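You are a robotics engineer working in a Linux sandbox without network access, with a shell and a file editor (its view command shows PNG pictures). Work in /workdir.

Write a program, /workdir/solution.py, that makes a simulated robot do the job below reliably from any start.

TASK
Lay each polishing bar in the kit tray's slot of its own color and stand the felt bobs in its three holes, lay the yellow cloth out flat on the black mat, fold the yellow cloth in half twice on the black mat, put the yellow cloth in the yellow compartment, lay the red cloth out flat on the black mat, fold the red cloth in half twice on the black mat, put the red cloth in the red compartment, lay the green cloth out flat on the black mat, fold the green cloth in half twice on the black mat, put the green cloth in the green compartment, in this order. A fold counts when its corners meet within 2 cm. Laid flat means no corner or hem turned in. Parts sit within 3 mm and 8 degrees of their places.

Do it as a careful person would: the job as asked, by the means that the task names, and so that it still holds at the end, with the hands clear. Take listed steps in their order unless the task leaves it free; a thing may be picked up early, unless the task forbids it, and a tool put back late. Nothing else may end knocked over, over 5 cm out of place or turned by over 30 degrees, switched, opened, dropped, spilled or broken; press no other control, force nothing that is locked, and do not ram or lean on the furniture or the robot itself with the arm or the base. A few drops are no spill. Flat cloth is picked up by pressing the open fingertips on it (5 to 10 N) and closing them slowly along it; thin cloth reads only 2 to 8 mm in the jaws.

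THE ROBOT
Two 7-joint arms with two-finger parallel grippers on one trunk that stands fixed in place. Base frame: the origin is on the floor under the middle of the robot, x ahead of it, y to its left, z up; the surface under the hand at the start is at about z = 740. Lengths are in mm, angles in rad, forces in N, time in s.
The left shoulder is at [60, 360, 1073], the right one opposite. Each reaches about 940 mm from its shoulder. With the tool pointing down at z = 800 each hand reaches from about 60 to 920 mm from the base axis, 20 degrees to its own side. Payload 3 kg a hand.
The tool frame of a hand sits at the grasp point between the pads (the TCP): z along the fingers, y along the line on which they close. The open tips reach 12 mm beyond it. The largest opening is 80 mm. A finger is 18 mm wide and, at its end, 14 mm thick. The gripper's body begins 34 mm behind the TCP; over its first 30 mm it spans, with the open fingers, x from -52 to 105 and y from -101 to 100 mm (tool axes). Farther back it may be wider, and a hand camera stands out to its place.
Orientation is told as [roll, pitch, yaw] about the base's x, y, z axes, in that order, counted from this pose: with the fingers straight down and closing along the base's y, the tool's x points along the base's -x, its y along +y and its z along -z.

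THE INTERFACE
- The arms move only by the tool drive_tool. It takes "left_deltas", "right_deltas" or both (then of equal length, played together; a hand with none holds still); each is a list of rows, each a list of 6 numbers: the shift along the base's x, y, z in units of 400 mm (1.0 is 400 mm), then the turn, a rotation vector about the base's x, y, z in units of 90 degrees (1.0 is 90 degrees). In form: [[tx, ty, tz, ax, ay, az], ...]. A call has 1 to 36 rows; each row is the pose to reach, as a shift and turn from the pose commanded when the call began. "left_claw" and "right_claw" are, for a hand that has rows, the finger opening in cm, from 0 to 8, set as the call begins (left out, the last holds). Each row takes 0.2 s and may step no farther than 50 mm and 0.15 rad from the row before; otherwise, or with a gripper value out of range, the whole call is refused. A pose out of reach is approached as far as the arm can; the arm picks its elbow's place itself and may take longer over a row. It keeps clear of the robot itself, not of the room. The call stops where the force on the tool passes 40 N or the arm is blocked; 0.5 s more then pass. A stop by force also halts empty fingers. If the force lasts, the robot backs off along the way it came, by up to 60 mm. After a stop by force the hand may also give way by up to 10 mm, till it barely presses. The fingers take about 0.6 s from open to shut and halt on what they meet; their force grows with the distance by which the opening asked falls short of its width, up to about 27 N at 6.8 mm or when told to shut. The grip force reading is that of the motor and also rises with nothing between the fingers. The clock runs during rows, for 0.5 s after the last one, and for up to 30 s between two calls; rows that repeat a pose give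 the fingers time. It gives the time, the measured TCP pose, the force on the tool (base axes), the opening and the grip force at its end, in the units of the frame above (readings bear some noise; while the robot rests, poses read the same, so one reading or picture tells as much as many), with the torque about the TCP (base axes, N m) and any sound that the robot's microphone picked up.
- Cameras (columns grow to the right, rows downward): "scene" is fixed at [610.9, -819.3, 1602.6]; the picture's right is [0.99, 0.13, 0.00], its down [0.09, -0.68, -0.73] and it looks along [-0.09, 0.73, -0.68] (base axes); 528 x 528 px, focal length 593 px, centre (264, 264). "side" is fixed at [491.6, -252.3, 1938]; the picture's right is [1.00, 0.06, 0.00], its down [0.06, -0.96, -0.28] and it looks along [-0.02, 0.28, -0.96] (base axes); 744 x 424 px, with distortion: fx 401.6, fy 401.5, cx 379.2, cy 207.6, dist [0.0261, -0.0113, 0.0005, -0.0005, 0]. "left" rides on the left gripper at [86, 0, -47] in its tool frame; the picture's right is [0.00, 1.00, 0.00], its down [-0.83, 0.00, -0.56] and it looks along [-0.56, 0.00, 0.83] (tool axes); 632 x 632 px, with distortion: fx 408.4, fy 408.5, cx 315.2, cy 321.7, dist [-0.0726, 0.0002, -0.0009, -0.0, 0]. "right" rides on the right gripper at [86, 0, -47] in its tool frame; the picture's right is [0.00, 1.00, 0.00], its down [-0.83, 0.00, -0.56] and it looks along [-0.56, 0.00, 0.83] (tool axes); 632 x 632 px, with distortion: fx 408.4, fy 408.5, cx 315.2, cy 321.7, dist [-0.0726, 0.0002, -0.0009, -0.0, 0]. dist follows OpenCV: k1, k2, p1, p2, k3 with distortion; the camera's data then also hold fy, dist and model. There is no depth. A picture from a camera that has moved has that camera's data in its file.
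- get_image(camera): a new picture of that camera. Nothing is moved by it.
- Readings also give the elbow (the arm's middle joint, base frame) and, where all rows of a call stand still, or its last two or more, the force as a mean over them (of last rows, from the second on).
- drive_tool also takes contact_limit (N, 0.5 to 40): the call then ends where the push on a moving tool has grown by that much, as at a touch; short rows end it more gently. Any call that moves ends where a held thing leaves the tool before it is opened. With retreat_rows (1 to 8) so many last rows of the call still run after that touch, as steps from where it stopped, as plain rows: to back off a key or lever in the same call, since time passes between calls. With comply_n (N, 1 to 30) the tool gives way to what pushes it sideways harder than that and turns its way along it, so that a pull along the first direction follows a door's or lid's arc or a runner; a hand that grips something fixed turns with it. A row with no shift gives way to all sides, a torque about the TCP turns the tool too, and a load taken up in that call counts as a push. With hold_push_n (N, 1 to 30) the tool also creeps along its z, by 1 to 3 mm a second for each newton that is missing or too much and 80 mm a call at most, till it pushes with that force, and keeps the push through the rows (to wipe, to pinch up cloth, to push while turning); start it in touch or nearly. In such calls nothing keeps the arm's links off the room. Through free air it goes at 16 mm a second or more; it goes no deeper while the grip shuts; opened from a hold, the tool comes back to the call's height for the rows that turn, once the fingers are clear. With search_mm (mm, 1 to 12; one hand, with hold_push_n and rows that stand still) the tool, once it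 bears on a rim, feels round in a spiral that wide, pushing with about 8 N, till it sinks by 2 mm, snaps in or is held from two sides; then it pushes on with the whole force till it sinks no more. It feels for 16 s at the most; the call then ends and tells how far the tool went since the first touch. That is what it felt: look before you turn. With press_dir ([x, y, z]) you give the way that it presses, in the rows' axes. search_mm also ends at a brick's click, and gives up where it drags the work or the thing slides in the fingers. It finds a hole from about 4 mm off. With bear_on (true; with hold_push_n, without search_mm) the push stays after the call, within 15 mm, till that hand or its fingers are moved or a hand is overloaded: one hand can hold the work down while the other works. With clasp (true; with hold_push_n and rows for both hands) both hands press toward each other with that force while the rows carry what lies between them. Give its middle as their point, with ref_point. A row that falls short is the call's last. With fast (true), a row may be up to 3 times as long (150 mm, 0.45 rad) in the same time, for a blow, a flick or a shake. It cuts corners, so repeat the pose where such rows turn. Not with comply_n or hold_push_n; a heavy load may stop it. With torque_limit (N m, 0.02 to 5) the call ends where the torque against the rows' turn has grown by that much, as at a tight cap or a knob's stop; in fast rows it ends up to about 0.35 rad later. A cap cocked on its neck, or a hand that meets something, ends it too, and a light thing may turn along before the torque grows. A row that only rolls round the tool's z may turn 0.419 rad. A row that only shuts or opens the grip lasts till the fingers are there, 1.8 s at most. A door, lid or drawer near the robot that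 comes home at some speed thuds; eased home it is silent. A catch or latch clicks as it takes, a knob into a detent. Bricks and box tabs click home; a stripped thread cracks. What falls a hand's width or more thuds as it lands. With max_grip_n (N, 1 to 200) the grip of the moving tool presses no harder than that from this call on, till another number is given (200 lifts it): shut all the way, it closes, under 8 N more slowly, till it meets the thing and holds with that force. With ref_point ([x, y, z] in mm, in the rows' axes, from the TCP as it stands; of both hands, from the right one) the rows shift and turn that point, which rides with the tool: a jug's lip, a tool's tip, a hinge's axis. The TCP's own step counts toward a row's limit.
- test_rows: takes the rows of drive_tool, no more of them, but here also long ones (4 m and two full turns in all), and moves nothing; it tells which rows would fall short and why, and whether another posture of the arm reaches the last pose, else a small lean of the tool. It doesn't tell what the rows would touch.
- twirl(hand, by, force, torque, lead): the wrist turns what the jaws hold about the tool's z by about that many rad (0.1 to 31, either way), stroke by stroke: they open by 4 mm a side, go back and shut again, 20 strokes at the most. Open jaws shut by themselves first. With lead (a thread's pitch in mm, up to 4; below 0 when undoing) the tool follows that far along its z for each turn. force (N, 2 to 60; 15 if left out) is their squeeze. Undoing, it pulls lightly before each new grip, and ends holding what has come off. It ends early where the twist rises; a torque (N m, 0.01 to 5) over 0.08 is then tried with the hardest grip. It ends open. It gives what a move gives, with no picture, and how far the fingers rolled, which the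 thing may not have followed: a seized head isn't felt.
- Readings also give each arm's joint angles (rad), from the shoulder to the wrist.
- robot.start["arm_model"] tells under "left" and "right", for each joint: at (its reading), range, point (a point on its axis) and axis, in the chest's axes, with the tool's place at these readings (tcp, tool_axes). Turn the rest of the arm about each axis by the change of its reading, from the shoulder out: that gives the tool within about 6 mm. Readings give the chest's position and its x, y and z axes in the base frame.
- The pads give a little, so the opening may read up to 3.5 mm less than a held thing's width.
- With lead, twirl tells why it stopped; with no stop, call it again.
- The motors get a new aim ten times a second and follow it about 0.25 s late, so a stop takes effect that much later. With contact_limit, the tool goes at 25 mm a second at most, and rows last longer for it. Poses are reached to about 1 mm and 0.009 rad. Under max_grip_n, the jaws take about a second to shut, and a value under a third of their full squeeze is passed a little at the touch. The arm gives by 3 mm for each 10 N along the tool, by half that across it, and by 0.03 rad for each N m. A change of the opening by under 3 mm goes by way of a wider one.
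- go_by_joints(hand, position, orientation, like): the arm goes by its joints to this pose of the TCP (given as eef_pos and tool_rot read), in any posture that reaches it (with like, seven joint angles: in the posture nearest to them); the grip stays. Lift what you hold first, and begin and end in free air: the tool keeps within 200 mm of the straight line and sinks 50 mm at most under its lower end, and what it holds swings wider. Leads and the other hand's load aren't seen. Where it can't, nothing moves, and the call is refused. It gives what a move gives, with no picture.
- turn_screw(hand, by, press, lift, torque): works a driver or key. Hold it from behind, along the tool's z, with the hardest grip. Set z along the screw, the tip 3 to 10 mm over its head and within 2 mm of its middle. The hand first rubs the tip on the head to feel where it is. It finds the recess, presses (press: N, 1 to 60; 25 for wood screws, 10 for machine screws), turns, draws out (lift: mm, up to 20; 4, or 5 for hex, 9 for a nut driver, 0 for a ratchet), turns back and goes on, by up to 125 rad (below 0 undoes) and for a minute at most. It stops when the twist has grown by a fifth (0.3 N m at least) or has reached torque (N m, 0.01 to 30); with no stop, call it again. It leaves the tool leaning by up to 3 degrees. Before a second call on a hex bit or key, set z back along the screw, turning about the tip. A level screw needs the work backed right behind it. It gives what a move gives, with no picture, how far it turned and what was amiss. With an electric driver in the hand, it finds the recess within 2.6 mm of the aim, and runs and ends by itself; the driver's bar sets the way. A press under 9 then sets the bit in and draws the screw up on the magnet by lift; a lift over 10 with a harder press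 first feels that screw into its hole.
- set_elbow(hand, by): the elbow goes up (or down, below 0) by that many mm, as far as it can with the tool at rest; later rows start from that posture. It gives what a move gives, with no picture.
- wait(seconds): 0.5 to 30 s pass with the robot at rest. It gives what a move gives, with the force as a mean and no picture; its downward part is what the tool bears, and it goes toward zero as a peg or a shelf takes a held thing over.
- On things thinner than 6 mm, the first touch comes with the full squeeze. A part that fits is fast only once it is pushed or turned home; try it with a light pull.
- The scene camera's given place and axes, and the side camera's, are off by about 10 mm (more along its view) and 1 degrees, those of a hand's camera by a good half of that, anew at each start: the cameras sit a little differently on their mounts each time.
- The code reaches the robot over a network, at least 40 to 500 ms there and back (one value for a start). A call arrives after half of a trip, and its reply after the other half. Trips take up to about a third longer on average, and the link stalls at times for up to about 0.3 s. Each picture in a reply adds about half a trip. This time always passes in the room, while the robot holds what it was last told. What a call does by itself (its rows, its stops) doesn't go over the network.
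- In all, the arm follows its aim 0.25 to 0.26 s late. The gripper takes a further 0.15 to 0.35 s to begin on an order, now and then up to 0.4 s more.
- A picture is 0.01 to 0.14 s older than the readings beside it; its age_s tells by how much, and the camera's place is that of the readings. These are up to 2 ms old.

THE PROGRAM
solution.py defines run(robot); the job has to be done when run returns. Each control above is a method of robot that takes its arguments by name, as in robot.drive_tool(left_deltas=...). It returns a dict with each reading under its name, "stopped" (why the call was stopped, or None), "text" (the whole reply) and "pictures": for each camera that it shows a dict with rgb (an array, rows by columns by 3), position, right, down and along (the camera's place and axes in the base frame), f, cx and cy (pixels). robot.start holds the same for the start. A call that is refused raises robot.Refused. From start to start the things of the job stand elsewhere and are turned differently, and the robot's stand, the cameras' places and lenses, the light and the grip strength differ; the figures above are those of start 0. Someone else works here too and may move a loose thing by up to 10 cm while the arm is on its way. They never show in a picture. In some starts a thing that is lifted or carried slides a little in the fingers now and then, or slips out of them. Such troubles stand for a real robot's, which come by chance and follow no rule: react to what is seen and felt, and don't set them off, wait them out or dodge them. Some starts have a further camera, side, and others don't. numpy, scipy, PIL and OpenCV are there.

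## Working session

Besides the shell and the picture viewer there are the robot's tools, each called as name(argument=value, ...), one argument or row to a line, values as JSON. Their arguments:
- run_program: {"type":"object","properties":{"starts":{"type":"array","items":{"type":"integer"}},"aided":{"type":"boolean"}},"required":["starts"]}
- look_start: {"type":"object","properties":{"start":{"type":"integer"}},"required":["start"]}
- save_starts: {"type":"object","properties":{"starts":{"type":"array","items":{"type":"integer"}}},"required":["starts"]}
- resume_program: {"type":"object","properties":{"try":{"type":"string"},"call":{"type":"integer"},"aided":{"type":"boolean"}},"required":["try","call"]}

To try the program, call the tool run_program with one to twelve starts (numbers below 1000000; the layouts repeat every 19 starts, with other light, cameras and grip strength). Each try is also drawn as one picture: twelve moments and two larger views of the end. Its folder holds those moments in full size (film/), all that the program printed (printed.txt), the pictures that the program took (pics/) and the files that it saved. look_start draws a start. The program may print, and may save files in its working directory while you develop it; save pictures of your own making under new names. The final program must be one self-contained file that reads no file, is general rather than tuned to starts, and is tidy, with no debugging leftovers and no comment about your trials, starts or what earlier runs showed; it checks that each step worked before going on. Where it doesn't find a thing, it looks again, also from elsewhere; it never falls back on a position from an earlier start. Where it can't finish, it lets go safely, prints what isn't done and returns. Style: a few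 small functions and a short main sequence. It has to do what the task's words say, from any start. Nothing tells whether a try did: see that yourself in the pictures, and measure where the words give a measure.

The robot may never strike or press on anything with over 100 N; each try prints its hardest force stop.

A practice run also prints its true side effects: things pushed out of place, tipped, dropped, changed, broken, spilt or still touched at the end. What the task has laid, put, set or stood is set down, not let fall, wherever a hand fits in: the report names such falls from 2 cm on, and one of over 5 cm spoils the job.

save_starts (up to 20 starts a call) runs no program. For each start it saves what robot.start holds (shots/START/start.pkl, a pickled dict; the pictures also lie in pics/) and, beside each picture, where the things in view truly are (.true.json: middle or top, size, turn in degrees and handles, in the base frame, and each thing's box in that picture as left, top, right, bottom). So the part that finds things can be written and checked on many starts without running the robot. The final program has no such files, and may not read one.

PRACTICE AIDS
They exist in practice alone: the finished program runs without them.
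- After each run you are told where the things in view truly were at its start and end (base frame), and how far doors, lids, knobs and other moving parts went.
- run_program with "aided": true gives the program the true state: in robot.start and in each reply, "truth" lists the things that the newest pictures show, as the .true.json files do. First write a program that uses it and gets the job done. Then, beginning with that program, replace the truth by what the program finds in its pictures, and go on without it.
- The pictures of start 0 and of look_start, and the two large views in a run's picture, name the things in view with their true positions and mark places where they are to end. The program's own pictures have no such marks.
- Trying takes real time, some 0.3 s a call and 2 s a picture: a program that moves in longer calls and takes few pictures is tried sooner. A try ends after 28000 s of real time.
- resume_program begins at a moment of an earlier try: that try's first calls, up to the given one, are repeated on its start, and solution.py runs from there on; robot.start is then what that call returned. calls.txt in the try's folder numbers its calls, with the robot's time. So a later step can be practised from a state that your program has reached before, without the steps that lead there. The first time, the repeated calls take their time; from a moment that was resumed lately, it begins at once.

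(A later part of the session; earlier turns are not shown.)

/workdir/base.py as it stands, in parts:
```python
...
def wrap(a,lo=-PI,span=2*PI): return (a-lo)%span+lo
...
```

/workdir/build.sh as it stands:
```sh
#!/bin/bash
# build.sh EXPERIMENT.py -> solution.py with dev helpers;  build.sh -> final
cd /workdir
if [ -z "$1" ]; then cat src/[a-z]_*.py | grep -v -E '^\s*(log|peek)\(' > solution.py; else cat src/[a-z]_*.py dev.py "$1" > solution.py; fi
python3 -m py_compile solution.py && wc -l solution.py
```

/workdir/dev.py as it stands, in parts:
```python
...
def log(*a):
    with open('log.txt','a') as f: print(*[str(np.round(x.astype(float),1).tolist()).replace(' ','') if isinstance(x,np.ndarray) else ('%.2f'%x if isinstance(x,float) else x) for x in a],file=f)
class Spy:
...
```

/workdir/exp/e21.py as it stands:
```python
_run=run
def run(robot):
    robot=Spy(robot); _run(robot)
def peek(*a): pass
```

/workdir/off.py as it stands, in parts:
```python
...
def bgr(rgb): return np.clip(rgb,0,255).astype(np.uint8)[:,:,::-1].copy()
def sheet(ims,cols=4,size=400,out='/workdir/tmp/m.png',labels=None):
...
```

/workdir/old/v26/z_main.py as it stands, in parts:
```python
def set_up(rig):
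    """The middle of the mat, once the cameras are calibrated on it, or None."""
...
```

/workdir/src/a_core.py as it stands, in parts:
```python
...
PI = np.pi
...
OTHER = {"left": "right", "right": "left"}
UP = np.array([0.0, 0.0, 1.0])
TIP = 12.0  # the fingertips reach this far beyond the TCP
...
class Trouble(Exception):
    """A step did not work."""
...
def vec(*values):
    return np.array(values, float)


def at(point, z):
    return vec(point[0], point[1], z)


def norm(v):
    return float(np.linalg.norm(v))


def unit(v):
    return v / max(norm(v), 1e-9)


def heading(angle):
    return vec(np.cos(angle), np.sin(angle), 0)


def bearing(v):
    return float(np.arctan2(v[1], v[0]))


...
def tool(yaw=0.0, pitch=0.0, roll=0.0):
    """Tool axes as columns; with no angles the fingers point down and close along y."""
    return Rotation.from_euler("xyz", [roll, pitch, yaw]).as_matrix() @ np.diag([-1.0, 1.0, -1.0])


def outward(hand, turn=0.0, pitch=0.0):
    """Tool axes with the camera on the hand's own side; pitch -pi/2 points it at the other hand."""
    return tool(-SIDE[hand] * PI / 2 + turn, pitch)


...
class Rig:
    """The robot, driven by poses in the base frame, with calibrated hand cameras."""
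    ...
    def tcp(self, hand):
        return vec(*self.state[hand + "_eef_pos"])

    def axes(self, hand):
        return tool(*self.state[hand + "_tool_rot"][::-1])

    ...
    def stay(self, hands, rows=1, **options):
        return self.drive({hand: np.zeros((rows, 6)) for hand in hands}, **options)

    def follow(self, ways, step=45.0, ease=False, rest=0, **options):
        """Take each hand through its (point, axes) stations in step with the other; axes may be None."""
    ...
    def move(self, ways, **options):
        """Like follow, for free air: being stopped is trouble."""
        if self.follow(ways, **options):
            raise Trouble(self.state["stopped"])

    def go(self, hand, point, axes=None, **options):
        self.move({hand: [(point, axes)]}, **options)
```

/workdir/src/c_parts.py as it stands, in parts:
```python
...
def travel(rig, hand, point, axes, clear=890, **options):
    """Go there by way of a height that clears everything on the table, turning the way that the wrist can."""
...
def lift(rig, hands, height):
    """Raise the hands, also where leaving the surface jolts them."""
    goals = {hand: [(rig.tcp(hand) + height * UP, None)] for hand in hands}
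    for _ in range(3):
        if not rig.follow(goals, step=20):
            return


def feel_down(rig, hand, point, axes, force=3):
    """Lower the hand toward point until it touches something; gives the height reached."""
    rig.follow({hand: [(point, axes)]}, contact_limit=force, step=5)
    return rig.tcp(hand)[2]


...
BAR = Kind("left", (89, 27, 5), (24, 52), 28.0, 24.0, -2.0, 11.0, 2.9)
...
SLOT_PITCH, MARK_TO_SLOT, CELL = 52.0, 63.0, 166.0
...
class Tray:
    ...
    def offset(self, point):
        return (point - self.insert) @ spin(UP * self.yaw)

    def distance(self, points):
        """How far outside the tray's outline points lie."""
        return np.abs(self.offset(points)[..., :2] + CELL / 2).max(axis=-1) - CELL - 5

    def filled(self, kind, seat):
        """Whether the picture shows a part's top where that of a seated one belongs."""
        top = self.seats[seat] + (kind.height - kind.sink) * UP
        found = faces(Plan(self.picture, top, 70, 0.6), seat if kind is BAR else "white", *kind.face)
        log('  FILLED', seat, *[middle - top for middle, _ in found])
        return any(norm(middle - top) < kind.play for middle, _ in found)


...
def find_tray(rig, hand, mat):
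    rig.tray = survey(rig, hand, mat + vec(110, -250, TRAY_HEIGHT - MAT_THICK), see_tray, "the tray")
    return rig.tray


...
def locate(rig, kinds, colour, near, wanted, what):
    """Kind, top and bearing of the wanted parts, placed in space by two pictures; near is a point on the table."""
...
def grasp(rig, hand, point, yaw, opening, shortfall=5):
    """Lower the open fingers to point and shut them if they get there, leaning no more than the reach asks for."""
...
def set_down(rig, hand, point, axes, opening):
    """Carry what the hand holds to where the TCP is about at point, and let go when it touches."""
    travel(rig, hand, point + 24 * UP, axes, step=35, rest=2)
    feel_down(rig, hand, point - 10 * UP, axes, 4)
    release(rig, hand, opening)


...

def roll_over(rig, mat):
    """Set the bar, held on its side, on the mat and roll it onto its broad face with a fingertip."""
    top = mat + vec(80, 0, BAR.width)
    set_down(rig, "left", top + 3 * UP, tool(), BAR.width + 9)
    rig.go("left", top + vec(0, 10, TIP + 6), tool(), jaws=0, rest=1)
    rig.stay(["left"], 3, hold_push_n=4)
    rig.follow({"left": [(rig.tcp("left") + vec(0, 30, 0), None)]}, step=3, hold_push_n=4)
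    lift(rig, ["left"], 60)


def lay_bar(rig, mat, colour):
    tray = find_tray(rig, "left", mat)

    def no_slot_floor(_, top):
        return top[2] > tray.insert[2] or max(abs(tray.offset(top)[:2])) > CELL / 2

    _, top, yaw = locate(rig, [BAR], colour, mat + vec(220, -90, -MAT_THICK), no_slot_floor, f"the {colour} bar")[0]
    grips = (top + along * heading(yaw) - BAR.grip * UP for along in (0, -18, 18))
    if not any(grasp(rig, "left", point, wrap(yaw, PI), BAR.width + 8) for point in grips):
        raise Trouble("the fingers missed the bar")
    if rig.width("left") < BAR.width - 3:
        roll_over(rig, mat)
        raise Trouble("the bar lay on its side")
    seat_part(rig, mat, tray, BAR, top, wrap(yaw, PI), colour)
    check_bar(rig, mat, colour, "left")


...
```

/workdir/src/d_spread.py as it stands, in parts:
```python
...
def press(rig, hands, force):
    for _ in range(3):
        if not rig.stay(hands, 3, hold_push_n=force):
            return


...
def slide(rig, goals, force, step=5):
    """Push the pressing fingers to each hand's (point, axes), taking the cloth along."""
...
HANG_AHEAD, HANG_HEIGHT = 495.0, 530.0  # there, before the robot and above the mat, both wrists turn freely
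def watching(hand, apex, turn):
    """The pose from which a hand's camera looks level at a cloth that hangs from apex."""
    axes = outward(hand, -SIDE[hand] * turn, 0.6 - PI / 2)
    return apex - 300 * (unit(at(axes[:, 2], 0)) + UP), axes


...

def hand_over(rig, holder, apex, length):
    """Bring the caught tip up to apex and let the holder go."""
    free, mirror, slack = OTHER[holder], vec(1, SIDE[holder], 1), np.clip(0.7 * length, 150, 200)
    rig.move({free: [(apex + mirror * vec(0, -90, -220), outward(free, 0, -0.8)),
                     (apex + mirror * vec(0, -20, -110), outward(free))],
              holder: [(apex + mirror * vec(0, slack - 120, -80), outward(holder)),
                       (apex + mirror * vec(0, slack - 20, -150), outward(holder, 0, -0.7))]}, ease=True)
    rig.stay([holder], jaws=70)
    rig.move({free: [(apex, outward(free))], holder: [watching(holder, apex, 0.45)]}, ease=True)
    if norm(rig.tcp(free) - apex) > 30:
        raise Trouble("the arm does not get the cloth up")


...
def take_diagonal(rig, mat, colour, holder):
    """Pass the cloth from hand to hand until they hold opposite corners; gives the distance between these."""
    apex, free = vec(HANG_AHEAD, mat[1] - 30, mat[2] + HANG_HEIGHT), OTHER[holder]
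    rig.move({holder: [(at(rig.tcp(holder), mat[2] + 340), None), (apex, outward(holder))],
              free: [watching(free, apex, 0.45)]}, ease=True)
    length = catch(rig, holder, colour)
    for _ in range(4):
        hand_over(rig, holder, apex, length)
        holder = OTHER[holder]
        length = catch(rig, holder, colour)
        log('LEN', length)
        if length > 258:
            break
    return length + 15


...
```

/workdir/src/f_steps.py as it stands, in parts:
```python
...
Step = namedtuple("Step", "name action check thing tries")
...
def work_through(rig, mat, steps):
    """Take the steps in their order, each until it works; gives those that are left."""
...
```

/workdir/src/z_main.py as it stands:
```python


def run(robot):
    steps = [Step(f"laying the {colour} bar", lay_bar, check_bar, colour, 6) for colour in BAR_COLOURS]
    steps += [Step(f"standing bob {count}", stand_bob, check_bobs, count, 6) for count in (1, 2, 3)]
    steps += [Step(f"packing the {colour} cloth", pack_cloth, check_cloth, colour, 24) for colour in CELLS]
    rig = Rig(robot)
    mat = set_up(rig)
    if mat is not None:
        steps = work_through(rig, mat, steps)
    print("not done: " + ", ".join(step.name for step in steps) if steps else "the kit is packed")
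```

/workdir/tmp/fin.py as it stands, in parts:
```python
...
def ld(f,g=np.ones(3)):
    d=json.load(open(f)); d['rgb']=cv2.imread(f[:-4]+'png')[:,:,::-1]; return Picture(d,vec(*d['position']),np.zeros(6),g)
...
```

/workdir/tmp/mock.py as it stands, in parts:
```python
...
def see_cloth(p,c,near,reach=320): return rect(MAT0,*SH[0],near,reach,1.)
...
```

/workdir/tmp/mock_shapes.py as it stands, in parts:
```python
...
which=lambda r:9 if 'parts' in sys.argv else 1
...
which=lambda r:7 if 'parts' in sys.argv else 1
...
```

View /workdir/tmp/m.png

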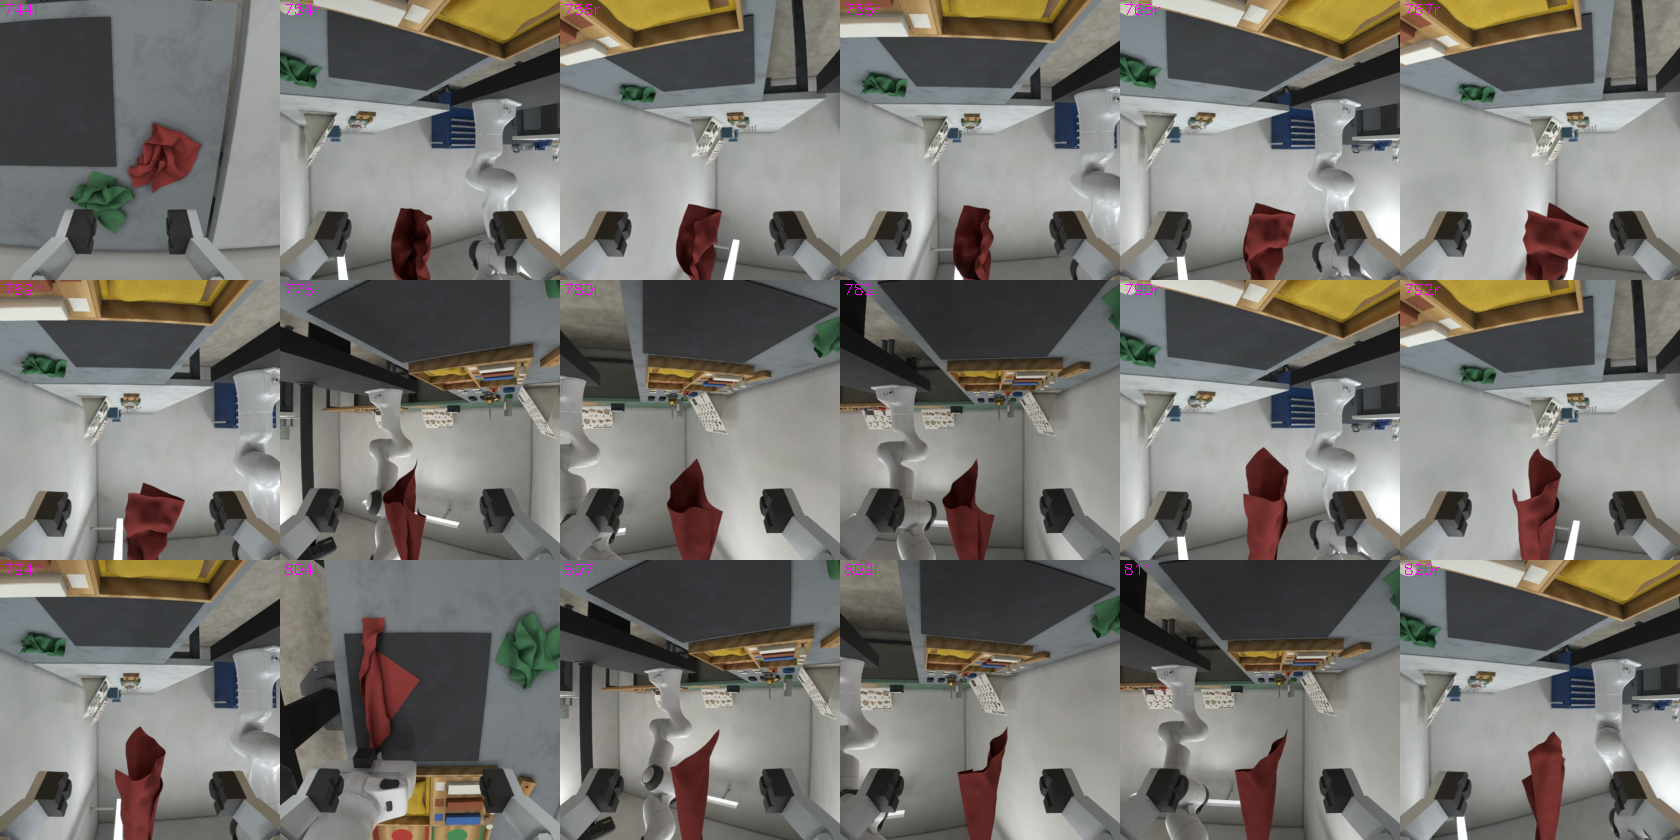

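```bash
cd /workdir; cat > tmp/x.py <<'E'
import sys; sys.path.insert(0,'tmp')
from fin import *
mat=vec(530,180,743)
p=ld('runs/034_start93/pics/836_left.json'); q=ld('runs/034_start93/pics/848_left.json'); print(p.eye,p.axes.round(2))
c=see_cloth(p,'red',mat); print(c.share,c.middle)
held=at(c.edge[c.edge[:,1].argmin()],745)+vec(0,-20,0)
tip = max(c.edge, key=lambda p: p[0] - 0.5 * abs(norm(p - held) - 235)); hem = unit(held - tip)
inward = np.cross(UP, hem) * np.sign(np.cross(UP, hem) @ (c.middle - tip)); print(held,tip,tip+36*inward+20*hem,wrap(bearing(inward),PI))
sheet([bgr(p.rgb),bgr(q.rgb)],2,600)
E
./py tmp/x.py; grep -h -B1 -E 'open_up/pinch/touch/travel' runs/03[013]*/log.txt runs/029*/log.txt | grep '^t' | awk '{print $3,$4}' | sed 's/[][l]//g' | tr ',' ' ' | sort -k2 -n | awk 'NR<8||NR%20==0' ; grep -l 'limit at 69 N' runs/*/log.txt; grep -h -B4 'limit at 69 N' runs/*/log.txt | cut -c1-160 | head -6; grep -h -E 'open_up.*(stopped|blocked)' runs/0[23]*/log.txt | cut -c1-170 | head
```

```text
[ 529.3  296.  1125.7] [[ 1.    0.   -0.  ]
 [-0.   -0.96 -0.29]
 [-0.    0.29 -0.96]]
0.37682263882538236 [645.66837446   5.74886522 743.        ]
[ 664. -160.  745.] [678.70403743  74.         743.        ] [641.52197344  56.29771995 743.17059747] -0.06275525542248062
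n6 451.9 187.4 829.9
n6 455.4 187.0 827.1
n6 459.1 178.1 826.3
n6 462.3 188.1 827.7
n6 462.4 183.8 826.5
n6 462.6 190.9 826.4
n6 463.2 158.0 826.9
n6 468.0 157.2 826.4
n6 473.5 183.5 827.6
n6 479.1 165.9 825.2
n6 482.9 193.7 829.2
n6 485.7 172.7 826.8
n7 489.2 160.7 829.8
n7 492.3 171.7 826.9
n7 495.7 151.4 824.5
n7 499.9 149.2 826.5
n8 505.5 138.3 821.0
n6 530.4 226.9 826.3
runs/022_start15/log.txt
t831 take_diagonal/catch n1 r[435.2,221.5,1027.1] F[0,0,0] w1.7 g13 
t834 take_diagonal/hand_over n16 l[418.8,227.8,1179.9] F[-1,0,0] w1.9 g36 r[417.7,61.5,1053.8] F[0,0,0] w1.7 g13  right hand out of reach, approached as far as 
t835 take_diagonal/hand_over n1 l[419.2,228.0,1179.9] F[0,0,0] w69.9 g0 
t836 take_diagonal/hand_over n11 l[423.4,233.0,1173.9] F[-1,0,0] w69.9 g0 r[417.5,62.2,1056.1] F[0,0,-1] w1.7 g13  right hand out of reach, approached as far as
t839 take_diagonal/catch/lowest_tip n11 l[541.2,327.3,786.2] F[-1,0,5] w80.0 g0 stopped in row 11 (left hand): the force on the tool passed its limit at 69 N (t
TROUBLE pack_cloth yellow stopped in row 11 (left hand): the force on the tool passed its limit at 69 N (the readings are from after the stop); the commanded po
t655 open_up/lay/pull_taut n15 l[638.6,249.9,1019.4] F[0,-2,1] w2.4 g5 stopped in row 15 (left hand): the force on the tool changed by as much as was asked; the commanded
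t880 open_up/lay/pull_taut n16 l[638.1,247.4,1019.1] F[0,-2,1] w2.2 g8 stopped in row 15 (left hand): the force on the tool changed by as much as was asked; the commanded
t498 open_up/pinch n1 l[490.9,212.2,756.9] F[-1,0,1] w2.1 g12 T[-1,1] stopped in row 1 (left hand): the force on the tool passed its limit at 40 N (the readings are from 
t500 open_up/pinch/press n3 l[491.0,212.5,757.4] F[0,0,0] w2.1 g12 T[1,-4] stopped in row 3 (left hand): the force on the tool passed its limit at 40 N (the readings are 
t510 open_up/lay/pull_taut n16 l[588.5,281.7,1019.2] F[0,-4,1] w2.1 g12 stopped in row 7 (left hand): the force on the tool changed by as much as was asked; the commanded
t772 open_up/lay/pull_taut n15 l[588.0,285.0,1018.3] F[1,-4,1] w2.5 g8 stopped in row 8 (left hand): the force on the tool changed by as much as was asked; the commanded 
t1020 open_up/lay/pull_taut n16 l[588.3,289.3,1018.1] F[0,-3,0] w2.0 g13 stopped in row 11 (left hand): the force on the tool changed by as much as was asked; the command
t359 open_up/lay/pull_taut n16 l[688.0,291.9,1019.2] F[2,-2,0] w2.2 g8 stopped in row 13 (left hand): the force on the tool changed by as much as was asked; the commanded
t728 open_up/lay/pull_taut n15 l[688.5,277.3,1018.1] F[-1,-4,-1] w2.0 g16 stopped in row 6 (left hand): the force on the tool changed by as much as was asked; the command
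t301 open_up/pinch n1 l[471.5,205.2,757.0] F[0,1,0] w2.1 g14 T[3,1] stopped in row 1 (left hand): the force on the tool passed its limit at 40 N (the readings are from 
```

View /workdir/tmp/m.png

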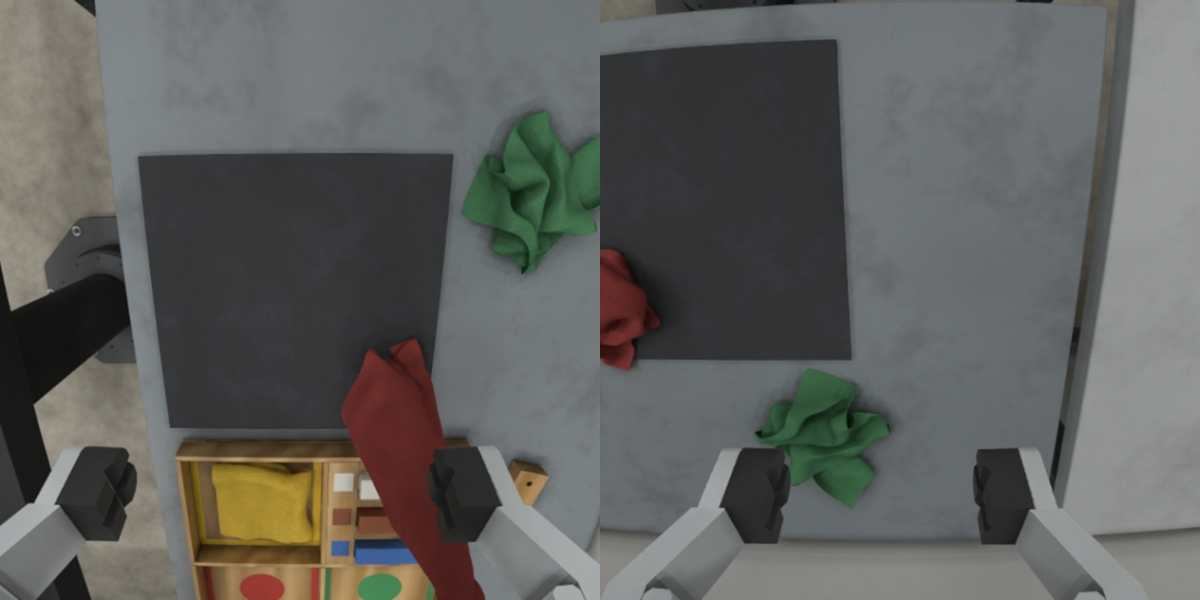

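```bash
cd /workdir; python3 - <<'E'
def sub(f,a,b):
    s=open(f).read(); assert s.count(a)==1,(f,a); open(f,'w').write(s.replace(a,b))
d='src/d_spread.py'
sub(d,'''def hand_over(rig''','''def hold_up(rig, holder, apex, way=()):
    """Bring the holder to apex, through the stations of way, and the free hand to where it watches the cloth."""
    free = OTHER[holder]
    rig.move({holder: [*way, (apex, outward(holder))], free: [watching(free, apex, 0.45)]}, ease=True)
    if norm(rig.tcp(holder) - apex) > 30:
        raise Trouble("the arm does not get the cloth up")


def hand_over(rig''')
sub(d,'''    rig.move({free: [(apex, outward(free))], holder: [watching(holder, apex, 0.45)]}, ease=True)
    if norm(rig.tcp(free) - apex) > 30:
        raise Trouble("the arm does not get the cloth up")
''','''    hold_up(rig, free, apex)
''')
sub(d,'''    apex, free = vec(HANG_AHEAD, mat[1] - 30, mat[2] + HANG_HEIGHT), OTHER[holder]
    rig.move({holder: [(at(rig.tcp(holder), mat[2] + 340), None), (apex, outward(holder))],
              free: [watching(free, apex, 0.45)]}, ease=True)
''','''    apex = vec(HANG_AHEAD, mat[1] - 30, mat[2] + HANG_HEIGHT)
    hold_up(rig, holder, apex, [(at(rig.tcp(holder), mat[2] + 340), None)])
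''')
c='src/c_parts.py'
sub(c,'''def roll_over(rig, mat):''','''def stroke(rig, point, shift):
    """Press the left hand's shut fingers lightly on a part at this point and move them along."""
    travel(rig, "left", point + (TIP + 40) * UP, tool(), point[2] + 80, jaws=0, rest=1)
    rig.go("left", point + (TIP + 6) * UP, tool(), step=10, rest=1)
    rig.stay(["left"], 3, hold_push_n=4)
    rig.follow({"left": [(rig.tcp("left") + shift, None)]}, step=3, hold_push_n=4)
    lift(rig, ["left"], 60)


def roll_over(rig, mat):''')
sub(c,'''    rig.go("left", top + vec(0, 10, TIP + 6), tool(), jaws=0, rest=1)
    rig.stay(["left"], 3, hold_push_n=4)
    rig.follow({"left": [(rig.tcp("left") + vec(0, 30, 0), None)]}, step=3, hold_push_n=4)
    lift(rig, ["left"], 60)
''','''    stroke(rig, top + vec(0, 10, 0), vec(0, 30, 0))
''')
sub(c,'''        raise Trouble("the fingers missed the bar")
''','''        if 0 < tray.distance(top) < 45:
            stroke(rig, top + 5 * tray.away(top), 30 * tray.away(top))
        raise Trouble("the fingers missed the bar")
''')
sub(c,'''    def filled(self''','''    def away(self, point):
        """The way that leads straight out from the wall nearest to point."""
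        return heading(self.yaw + PI / 2 * round(bearing(self.offset(point) + CELL / 2) / (PI / 2)))

    def filled(self''')
sub('src/z_main.py','check_bar, colour, 6','check_bar, colour, 8')
E
cat > exp/e23.py <<'E'
def run(robot):
    robot=Spy(robot); w=which(robot); log('layout',w)
    try:
        rig=Rig(robot); mat=set_up(rig); tray=find_tray(rig,'left',mat)
        _,top,yaw=locate(rig,[BAR],'blue',mat+vec(220,-90,-3),lambda k,t:tray.distance(t)>0,'bar')[0]
        grasp(rig,'left',top+2*UP,wrap(yaw,PI),36); lift(rig,['left'],50)
        p=at(tray.insert+vec({16:-10,0:-60,4:-120}[w],86+45,0),mat[2]+26)
        set_down(rig,'left',p,tool(0),37)
        rig.go('left',p+vec(0,36,50),tool(),jaws=0,rest=2); rig.go('left',p+vec(0,36,-10),step=10,rest=1); rig.go('left',p+vec(0,{16:2,0:-2,4:5}[w],-10),step=4,rest=1); lift(rig,['left'],70)
        work_through(rig,mat,[Step('laying the blue bar',lay_bar,check_bar,'blue',4)])
    except Exception: log(traceback.format_exc())
E
./build.sh exp/e21.py; ./py tmp/mock.py parts 2>&1 | tail -2; ./build.sh exp/e23.py; for s in 86 87 89 92 93 95; do echo $s $(stat -c %y runs/034_start$s/pics/004_left.png | cut -c12-19) $(ls -t runs/034_start$s/pics/*.png | head -1 | xargs stat -c %y | cut -c12-19); done; ls runs/034_start87/pics | grep png | sort -n | awk 'NR%28==0' | while read f; do echo -n "$f $(stat -c %y runs/034_start87/pics/$f | cut -c12-19); "; done
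```

```text
1513 solution.py
packing the green cloth: done
the kit is packed
1520 solution.py
86 00:00:00 00:00:00
87 00:00:00 00:00:00
89 00:00:00 00:00:00
92 00:00:00 00:00:00
93 00:00:00 00:00:00
95 00:00:00 00:00:00
116_left.png 00:00:00; 255_left.png 00:00:00; 512_right.png 00:00:00; 729_right.png 00:00:00; 933_left.png 00:00:00; 1182_right.png 00:00:00; 1400_left.png 00:00:00; 1580_right.png 00:00:00; 1802_right.png 00:00:00; 1971_right.png 00:00:00; 
```

run_program(
  starts=[0,4,16],
  aided=true,
)

```text
start 0: the program ran to its end; ended at 247 s after 182 calls; force stops 1, the hardest at 40 N; side effects: none; picture: runs/035_start0/film.png
truly, at the start (base frame, mm): felt bob middle [728.0, -94.0, 772.0], turned -62.0 degrees; felt bob middle [747.0, -129.0, 772.0], turned -62.0 degrees; felt bob middle [766.0, -165.0, 772.0], turned -62.0 degrees; white polishing bar middle [732.0, 62.0, 752.0], turned -96.0 degrees; brown polishing bar middle [690.0, 1.0, 752.0], turned -97.0 degrees; blue polishing bar middle [714.0, 140.0, 752.0], turned -94.0 degrees; yellow cloth middle [430.0, 384.0, 755.0]; black mat top [480.0, 130.0, 743.0], turned -90.0 degrees; yellow compartment top [427.0, -122.0, 746.0], turned -90.0 degrees; red cloth middle [602.0, 380.0, 753.0]; red compartment top [427.0, -288.0, 746.0], turned -90.0 degrees; green cloth middle [716.0, 236.0, 755.0]; green compartment top [593.0, -288.0, 746.0], turned -90.0 degrees; cream impeller middle [385.0, -550.0, 746.0], turned -76.0 degrees; hose tail middle [560.0, -545.0, 776.0], turned -90.0 degrees; cream impeller middle [467.0, -550.0, 746.0], turned -68.0 degrees
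truly, at the end (base frame, mm): felt bob middle [728.0, -94.0, 772.0], turned -62.0 degrees; felt bob middle [747.0, -129.0, 772.0], turned -62.0 degrees; felt bob middle [766.0, -165.0, 772.0], turned -62.0 degrees; white polishing bar middle [732.0, 62.0, 752.0], turned -96.0 degrees; brown polishing bar middle [690.0, 1.0, 752.0], turned -97.0 degrees; blue polishing bar middle [534.0, -9.0, 755.0], turned -90.0 degrees; yellow cloth middle [430.0, 384.0, 755.0]; black mat top [480.0, 130.0, 743.0], turned -90.0 degrees; yellow compartment top [428.0, -123.0, 746.0], turned -90.0 degrees; red cloth middle [602.0, 380.0, 753.0]; red compartment top [428.0, -289.0, 746.0], turned -90.0 degrees; green cloth middle [716.0, 236.0, 755.0]; green compartment top [594.0, -289.0, 746.0], turned -90.0 degrees; red poppet middle [560.0, -489.0, 765.0], turned -90.0 degrees; hose tail middle [560.0, -545.0, 776.0], turned -90.0 degrees; cream impeller middle [467.0, -550.0, 746.0], turned -68.0 degrees
laying the blue bar: the fingers missed the bar
laying the blue bar: the fingers missed the bar
laying the blue bar: the fingers missed the bar
laying the blue bar: the fingers missed the bar

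start 4: the program ran to its end; ended at 276 s after 189 calls; force stops 0; side effects: none; picture: runs/035_start4/film.png
truly, at the start (base frame, mm): felt bob middle [762.0, -127.0, 772.0], turned -100.0 degrees; felt bob middle [755.0, -167.0, 772.0], turned -100.0 degrees; felt bob middle [748.0, -206.0, 772.0], turned -100.0 degrees; white polishing bar middle [693.0, 59.0, 752.0], turned -78.0 degrees; brown polishing bar middle [731.0, -1.0, 752.0], turned -95.0 degrees; blue polishing bar middle [741.0, 123.0, 752.0], turned -82.0 degrees; yellow cloth middle [430.0, 384.0, 755.0]; black mat top [480.0, 130.0, 743.0], turned -90.0 degrees; yellow compartment top [427.0, -122.0, 746.0], turned -90.0 degrees; red cloth middle [602.0, 380.0, 753.0]; red compartment top [427.0, -288.0, 746.0], turned -90.0 degrees; green cloth middle [716.0, 236.0, 755.0]; green compartment top [593.0, -288.0, 746.0], turned -90.0 degrees; polishing kit tray middle [510.0, -205.0, 757.0], turned -90.0 degrees; narrow drilled block middle [755.0, -167.0, 751.0], turned -100.0 degrees
truly, at the end (base frame, mm): felt bob middle [762.0, -127.0, 772.0], turned -100.0 degrees; felt bob middle [755.0, -167.0, 772.0], turned -100.0 degrees; felt bob middle [748.0, -206.0, 772.0], turned -100.0 degrees; white polishing bar middle [693.0, 59.0, 752.0], turned -78.0 degrees; brown polishing bar middle [731.0, -1.0, 752.0], turned -95.0 degrees; blue polishing bar middle [595.0, -174.0, 775.0], turned -90.0 degrees; yellow cloth middle [430.0, 384.0, 755.0]; black mat top [480.0, 130.0, 743.0], turned -90.0 degrees; yellow compartment top [428.0, -123.0, 746.0], turned -90.0 degrees; red cloth middle [602.0, 380.0, 753.0]; red compartment top [428.0, -289.0, 746.0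], turned -90.0 degrees; green cloth middle [716.0, 236.0, 755.0]; green compartment top [594.0, -289.0, 746.0], turned -90.0 degrees; red poppet middle [560.0, -489.0, 765.0], turned -90.0 degrees; hose tail middle [560.0, -545.0, 776.0], turned -90.0 degrees; cream impeller middle [467.0, -550.0, 746.0], turned -68.0 degrees
laying the blue bar: the fingers missed the bar
laying the blue bar: the fingers missed the bar
laying the blue bar: the fingers missed the bar
laying the blue bar: done

start 16: the program ran to its end; ended at 254 s after 182 calls; force stops 0; side effects: none; picture: runs/035_start16/film.png
truly, at the start (base frame, mm): felt bob middle [784.0, -5.0, 772.0], turned -86.0 degrees; felt bob middle [786.0, -45.0, 772.0], turned -86.0 degrees; felt bob middle [789.0, -85.0, 772.0], turned -86.0 degrees; white polishing bar middle [729.0, 58.0, 752.0], turned -76.0 degrees; brown polishing bar middle [686.0, 1.0, 752.0], turned -91.0 degrees; blue polishing bar middle [695.0, 145.0, 752.0], turned -90.0 degrees; yellow cloth middle [430.0, 384.0, 755.0]; black mat top [480.0, 130.0, 743.0], turned -90.0 degrees; yellow compartment top [427.0, -122.0, 746.0], turned -90.0 degrees; red cloth middle [602.0, 380.0, 753.0]; red compartment top [427.0, -288.0, 746.0], turned -90.0 degrees; green cloth middle [716.0, 236.0, 755.0]; green compartment top [593.0, -288.0, 746.0], turned -90.0 degrees; cream impeller middle [385.0, -550.0, 746.0], turned -76.0 degrees; cream impeller middle [467.0, -550.0, 746.0], turned -68.0 degrees; cream impeller middle [385.0, -635.0, 746.0], turned -90.0 degrees
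truly, at the end (base frame, mm): felt bob middle [784.0, -5.0, 772.0], turned -86.0 degrees; felt bob middle [786.0, -45.0, 772.0], turned -86.0 degrees; felt bob middle [789.0, -85.0, 772.0], turned -86.0 degrees; white polishing bar middle [729.0, 58.0, 752.0], turned -76.0 degrees; brown polishing bar middle [686.0, 1.0, 752.0], turned -91.0 degrees; blue polishing bar middle [586.0, -2.0, 755.0], turned -90.0 degrees; yellow cloth middle [430.0, 384.0, 755.0]; black mat top [480.0, 130.0, 743.0], turned -90.0 degrees; yellow compartment top [428.0, -123.0, 746.0], turned -90.0 degrees; red cloth middle [602.0, 380.0, 753.0]; red compartment top [428.0, -289.0, 746.0], turned -90.0 degrees; green cloth middle [716.0, 236.0, 755.0]; green compartment top [594.0, -289.0, 746.0], turned -90.0 degrees; red poppet middle [560.0, -489.0, 765.0], turned -90.0 degrees; hose tail middle [560.0, -545.0, 776.0], turned -90.0 degrees; cream impeller middle [467.0, -550.0, 746.0], turned -68.0 degrees
laying the blue bar: the fingers missed the bar
laying the blue bar: the fingers missed the bar
laying the blue bar: the fingers missed the bar
laying the blue bar: the fingers missed the bar
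```

```bash
cd /workdir; for s in 0 16; do grep -E 'stroke |SEEN|feel_down' runs/035_start$s/log.txt | sed -n 4,22p | cut -c1-150; done; grep SEEN runs/035_start4/log.txt | cut -c1-60; grep -h roll_over runs/*/log.txt | cut -c1-130 | head -12
```

```text
  SEEN the blue bar 89 [532.7,-20.7,764.0] [532.3,-21.1,764.0] [533.1,-20.3,764.0] 0.40
t80 lay_bar/<genexpr>/grasp/feel_down n7 l[531.7,-20.9,786.5] F[1,0,1] w35.9 g0 stopped in row 5 (left hand): the force on the tool changed by as much
t87 lay_bar/<genexpr>/grasp/feel_down n7 l[515.1,-21.6,786.1] F[1,0,0] w35.8 g0 stopped in row 5 (left hand): the force on the tool changed by as much
t94 lay_bar/<genexpr>/grasp/feel_down n7 l[550.3,-20.6,786.4] F[0,0,2] w35.9 g0 stopped in row 5 (left hand): the force on the tool changed by as much
t98 lay_bar/stroke n5 l[533.4,-16.1,783.1] F[0,0,-1] w0.1 g21 
t100 lay_bar/stroke n3 l[533.6,-15.8,779.1] F[0,2,2] w0.1 g21 T[-4,4] 
t102 lay_bar/stroke n10 l[533.0,14.5,781.2] F[0,0,0] w0.1 g21 T[1,2] 
  SEEN the blue bar 89 [531.9,-16.7,764.0] [531.5,-17.1,764.0] [532.3,-16.3,764.0] 0.40
t124 lay_bar/<genexpr>/grasp/feel_down n7 l[531.4,-16.5,786.2] F[0,0,0] w36.3 g0 stopped in row 4 (left hand): the force on the tool passed its limit 
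t131 lay_bar/<genexpr>/grasp/feel_down n7 l[514.5,-17.2,786.3] F[0,-1,0] w36.3 g0 stopped in row 4 (left hand): the force on the tool changed by as mu
t138 lay_bar/<genexpr>/grasp/feel_down n7 l[550.6,-16.4,786.3] F[-1,-1,0] w36.3 g0 stopped in row 5 (left hand): the force on the tool changed by as m
t143 lay_bar/stroke n5 l[531.7,-12.2,783.6] F[0,0,0] w0.0 g18 
t145 lay_bar/stroke n3 l[531.7,-12.2,779.3] F[1,1,0] w0.0 g19 T[0,-2] 
t147 lay_bar/stroke n10 l[532.5,18.0,780.7] F[0,-1,1] w0.0 g18 T[2,-1] 
  SEEN the blue bar 89 [532.5,-14.9,764.0] [532.3,-15.5,764.0] [532.7,-14.3,764.0] 0.20
t169 lay_bar/<genexpr>/grasp/feel_down n7 l[532.3,-15.1,786.2] F[-2,0,1] w35.8 g0 stopped in row 5 (left hand): the force on the tool changed by as mu
t176 lay_bar/<genexpr>/grasp/feel_down n7 l[513.5,-14.1,786.4] F[1,-1,0] w35.8 g0 stopped in row 5 (left hand): the force on the tool changed by as mu
t183 lay_bar/<genexpr>/grasp/feel_down n7 l[550.1,-15.1,786.0] F[0,0,1] w35.5 g0 stopped in row 5 (left hand): the force on the tool changed by as muc
t187 lay_bar/stroke n5 l[533.3,-9.7,782.2] F[0,0,0] w0.0 g21 
  SEEN the blue bar 89 [584.8,-16.6,764.0] [584.8,-16.8,764.0] [584.8,-16.4,764.0] 0.00
  SEEN the blue bar 89 [584.8,-16.8,764.0] [584.8,-16.8,764.0] [584.8,-16.8,764.0] 0.00
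t82 lay_bar/<genexpr>/grasp/feel_down n7 l[585.1,-16.6,786.3] F[0,1,0] w36.1 g0 stopped in row 5 (left hand): the force on the tool changed by as much
t89 lay_bar/<genexpr>/grasp/feel_down n7 l[567.4,-17.2,786.5] F[-1,0,0] w36.1 g0 stopped in row 4 (left hand): the force on the tool changed by as muc
t96 lay_bar/<genexpr>/grasp/feel_down n7 l[603.6,-16.7,786.1] F[0,-1,0] w36.2 g0 stopped in row 5 (left hand): the force on the tool changed by as muc
t101 lay_bar/stroke n5 l[584.6,-11.9,781.4] F[0,0,0] w0.2 g21 
t102 lay_bar/stroke n3 l[584.8,-12.1,779.3] F[-1,1,4] w0.2 g21 T[-4,-2] 
t105 lay_bar/stroke n11 l[585.2,17.7,781.9] F[0,0,0] w0.2 g21 T[3,3] 
  SEEN the blue bar 89 [584.8,-14.6,764.0] [584.8,-14.8,764.0] [584.8,-14.4,764.0] 0.00
t128 lay_bar/<genexpr>/grasp/feel_down n7 l[584.8,-14.1,786.2] F[0,0,0] w36.1 g0 stopped in row 4 (left hand): the force on the tool changed by as muc
t136 lay_bar/<genexpr>/grasp/feel_down n7 l[567.0,-15.1,786.5] F[1,0,0] w36.1 g0 stopped in row 5 (left hand): the force on the tool changed by as muc
t143 lay_bar/<genexpr>/grasp/feel_down n7 l[603.0,-15.9,786.3] F[0,1,1] w36.1 g0 stopped in row 5 (left hand): the force on the tool changed by as muc
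t148 lay_bar/stroke n5 l[584.2,-10.1,782.6] F[0,0,0] w0.4 g21 
t149 lay_bar/stroke n3 l[584.2,-10.1,779.3] F[-1,1,4] w0.4 g20 T[-5,-4] 
t152 lay_bar/stroke n10 l[584.0,19.6,781.8] F[0,0,-1] w0.4 g20 T[1,2] 
  SEEN the blue bar 89 [585.0,-11.3,764.0] [585.3,-11.4,764.0] [584.8,-11.2,764.0] 0.23
t174 lay_bar/<genexpr>/grasp/feel_down n7 l[585.5,-11.1,786.2] F[1,0,1] w36.6 g0 stopped in row 5 (left hand): the force on the tool changed by as muc
t181 lay_bar/<genexpr>/grasp/feel_down n7 l[567.0,-12.2,786.3] F[0,-1,0] w36.6 g0 stopped in row 5 (left hand): the force on the tool changed by as mu
t188 lay_bar/<genexpr>/grasp/feel_down n7 l[603.3,-11.2,786.1] F[0,0,1] w36.6 g0 stopped in row 5 (left hand): the force on the tool changed by as muc
  SEEN bar 89 [740.0,123.4,764.1] [740.0,123.6,764.1] [740.1
  SEEN the blue bar 89 [475.2,-13.2,764.1] [476.4,-13.8,764.
  SEEN the blue bar 89 [473.6,-10.6,764.1] [473.2,-11.0,764.
  SEEN the blue bar 89 [473.5,-8.1,764.1] [473.7,-8.9,764.1]
  SEEN the blue bar 89 [474.7,-1.3,764.1] [474.8,-1.8,764.1]
t52 parts/roll_over/set_down/travel n13 l[560.5,131.4,799.4] F[0,0,0] w27.7 g23 
t55 parts/roll_over/set_down/feel_down n8 l[560.2,129.3,767.9] F[0,1,1] w27.7 g23 stopped in row 8 (left hand): the force on the t
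t56 parts/roll_over/set_down/release n1 l[560.2,129.3,767.9] F[0,-1,0] w36.6 g0 
t57 parts/roll_over/set_down/release/lift n4 l[559.7,129.3,836.7] F[0,1,-1] w36.6 g0 
t58 parts/roll_over n3 l[559.6,141.1,788.5] F[0,0,-1] w0.1 g18 
t60 parts/roll_over n3 l[559.4,141.0,783.2] F[0,1,0] w0.1 g18 T[2,-3] 
t62 parts/roll_over n10 l[559.8,171.3,775.0] F[0,0,0] w0.1 g18 T[3,2] 
t63 parts/roll_over/lift n3 l[560.2,171.0,835.0] F[-1,0,0] w0.1 g18 
t59 parts/roll_over/set_down/travel n14 l[559.5,128.7,797.4] F[0,-1,-1] w27.4 g42 
t62 parts/roll_over/set_down/feel_down n7 l[560.1,130.8,766.0] F[1,0,0] w27.3 g42 stopped in row 7 (left hand): the force on the t
t63 parts/roll_over/set_down/release n1 l[560.1,130.8,766.0] F[0,0,0] w37.5 g0 
t65 parts/roll_over/set_down/release/lift n4 l[559.6,130.7,836.3] F[0,1,0] w37.5 g0 
```

```bash
cd /workdir; cp old/v34/src/c_parts.py src/c_parts.py; python3 - <<'E'
def sub(f,a,b):
    s=open(f).read(); assert s.count(a)==1,(f,a); open(f,'w').write(s.replace(a,b))
c='src/c_parts.py'
sub(c,'''def lay_bar(rig''','''def draw_clear(rig, tray, top, yaw):
    """Press shut fingers on a bar that lies against the tray and work it off the wall, to and fro along its length."""
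    along, axes = heading(yaw), tool(wrap(yaw, PI))
    away = np.cross(UP, along) * np.sign(np.cross(UP, along) @ (top - tray.insert))
    travel(rig, "left", top + (TIP + 40) * UP, axes, top[2] + 80, jaws=0, rest=1)
    rig.go("left", top + (TIP + 6) * UP, axes, step=10, rest=1)
    press(rig, ["left"], 4)
    for shift in (25 * along + 8 * away, -25 * along + 24 * away, 32 * away):
        slide(rig, {"left": (top + shift, axes)}, 4, 3)
    lift(rig, ["left"], 60)


def lay_bar(rig''')
sub(c,'''        raise Trouble("the fingers missed the bar")
''','''        if 0 < tray.distance(top) < 40:
            draw_clear(rig, tray, top, yaw)
        raise Trouble("the fingers missed the bar")
''')
sub('exp/e23.py','{16:-10,0:-60,4:-120}','{16:25,0:-60,1:25,2:-60}')
sub('exp/e23.py','{16:2,0:-2,4:5}','{16:2,0:-2,1:2,2:-2}')
sub('exp/e23.py',"'blue',4)","'blue',3)")
sub('exp/e23.py',"def run(robot):\n    robot=Spy(robot); w=which(robot); log('layout',w)\n",'''def push_clear(rig,tray,top,yaw):
    along=heading(wrap(yaw,PI))*np.sign(tray.insert[0]-CELL/2-top[0]); axes=tool(wrap(yaw,PI))
    away = np.cross(UP, along) * np.sign(np.cross(UP, along) @ (top - tray.insert))
    p=top-58*along+8*away
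    travel(rig,'left',p+40*UP,axes,top[2]+80,jaws=0,rest=1)
    p[2]=feel_down(rig,'left',p-3*UP,axes)+1
    rig.follow({'left':[(p+70*along+35*away,axes)]},step=4,contact_limit=8); lift(rig,['left'],60)
def run(robot):
    global draw_clear
    robot=Spy(robot); w=which(robot); log('layout',w)
    if w in (1,2): draw_clear=push_clear
''')
sub('exp/e23.py',"tray=find_tray(rig,'left',mat)\n","tray=find_tray(rig,'left',mat)\n")
s=open('exp/e23.py').read().replace("'blue'","'brown'"); open('exp/e23.py','w').write(s)
E
./build.sh exp/e23.py; ls -la tmp/m[0123e].png
```

```text
1531 solution.py
-rw-r--r-- 1 agent agent 1442135 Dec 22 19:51 tmp/m0.png
-rw-r--r-- 1 agent agent 1410031 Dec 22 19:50 tmp/m1.png
-rw-r--r-- 1 agent agent 1146392 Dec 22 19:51 tmp/m2.png
-rw-r--r-- 1 agent agent 1430793 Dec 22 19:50 tmp/m3.png
-rw-r--r-- 1 agent agent 1632149 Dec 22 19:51 tmp/me.png
```

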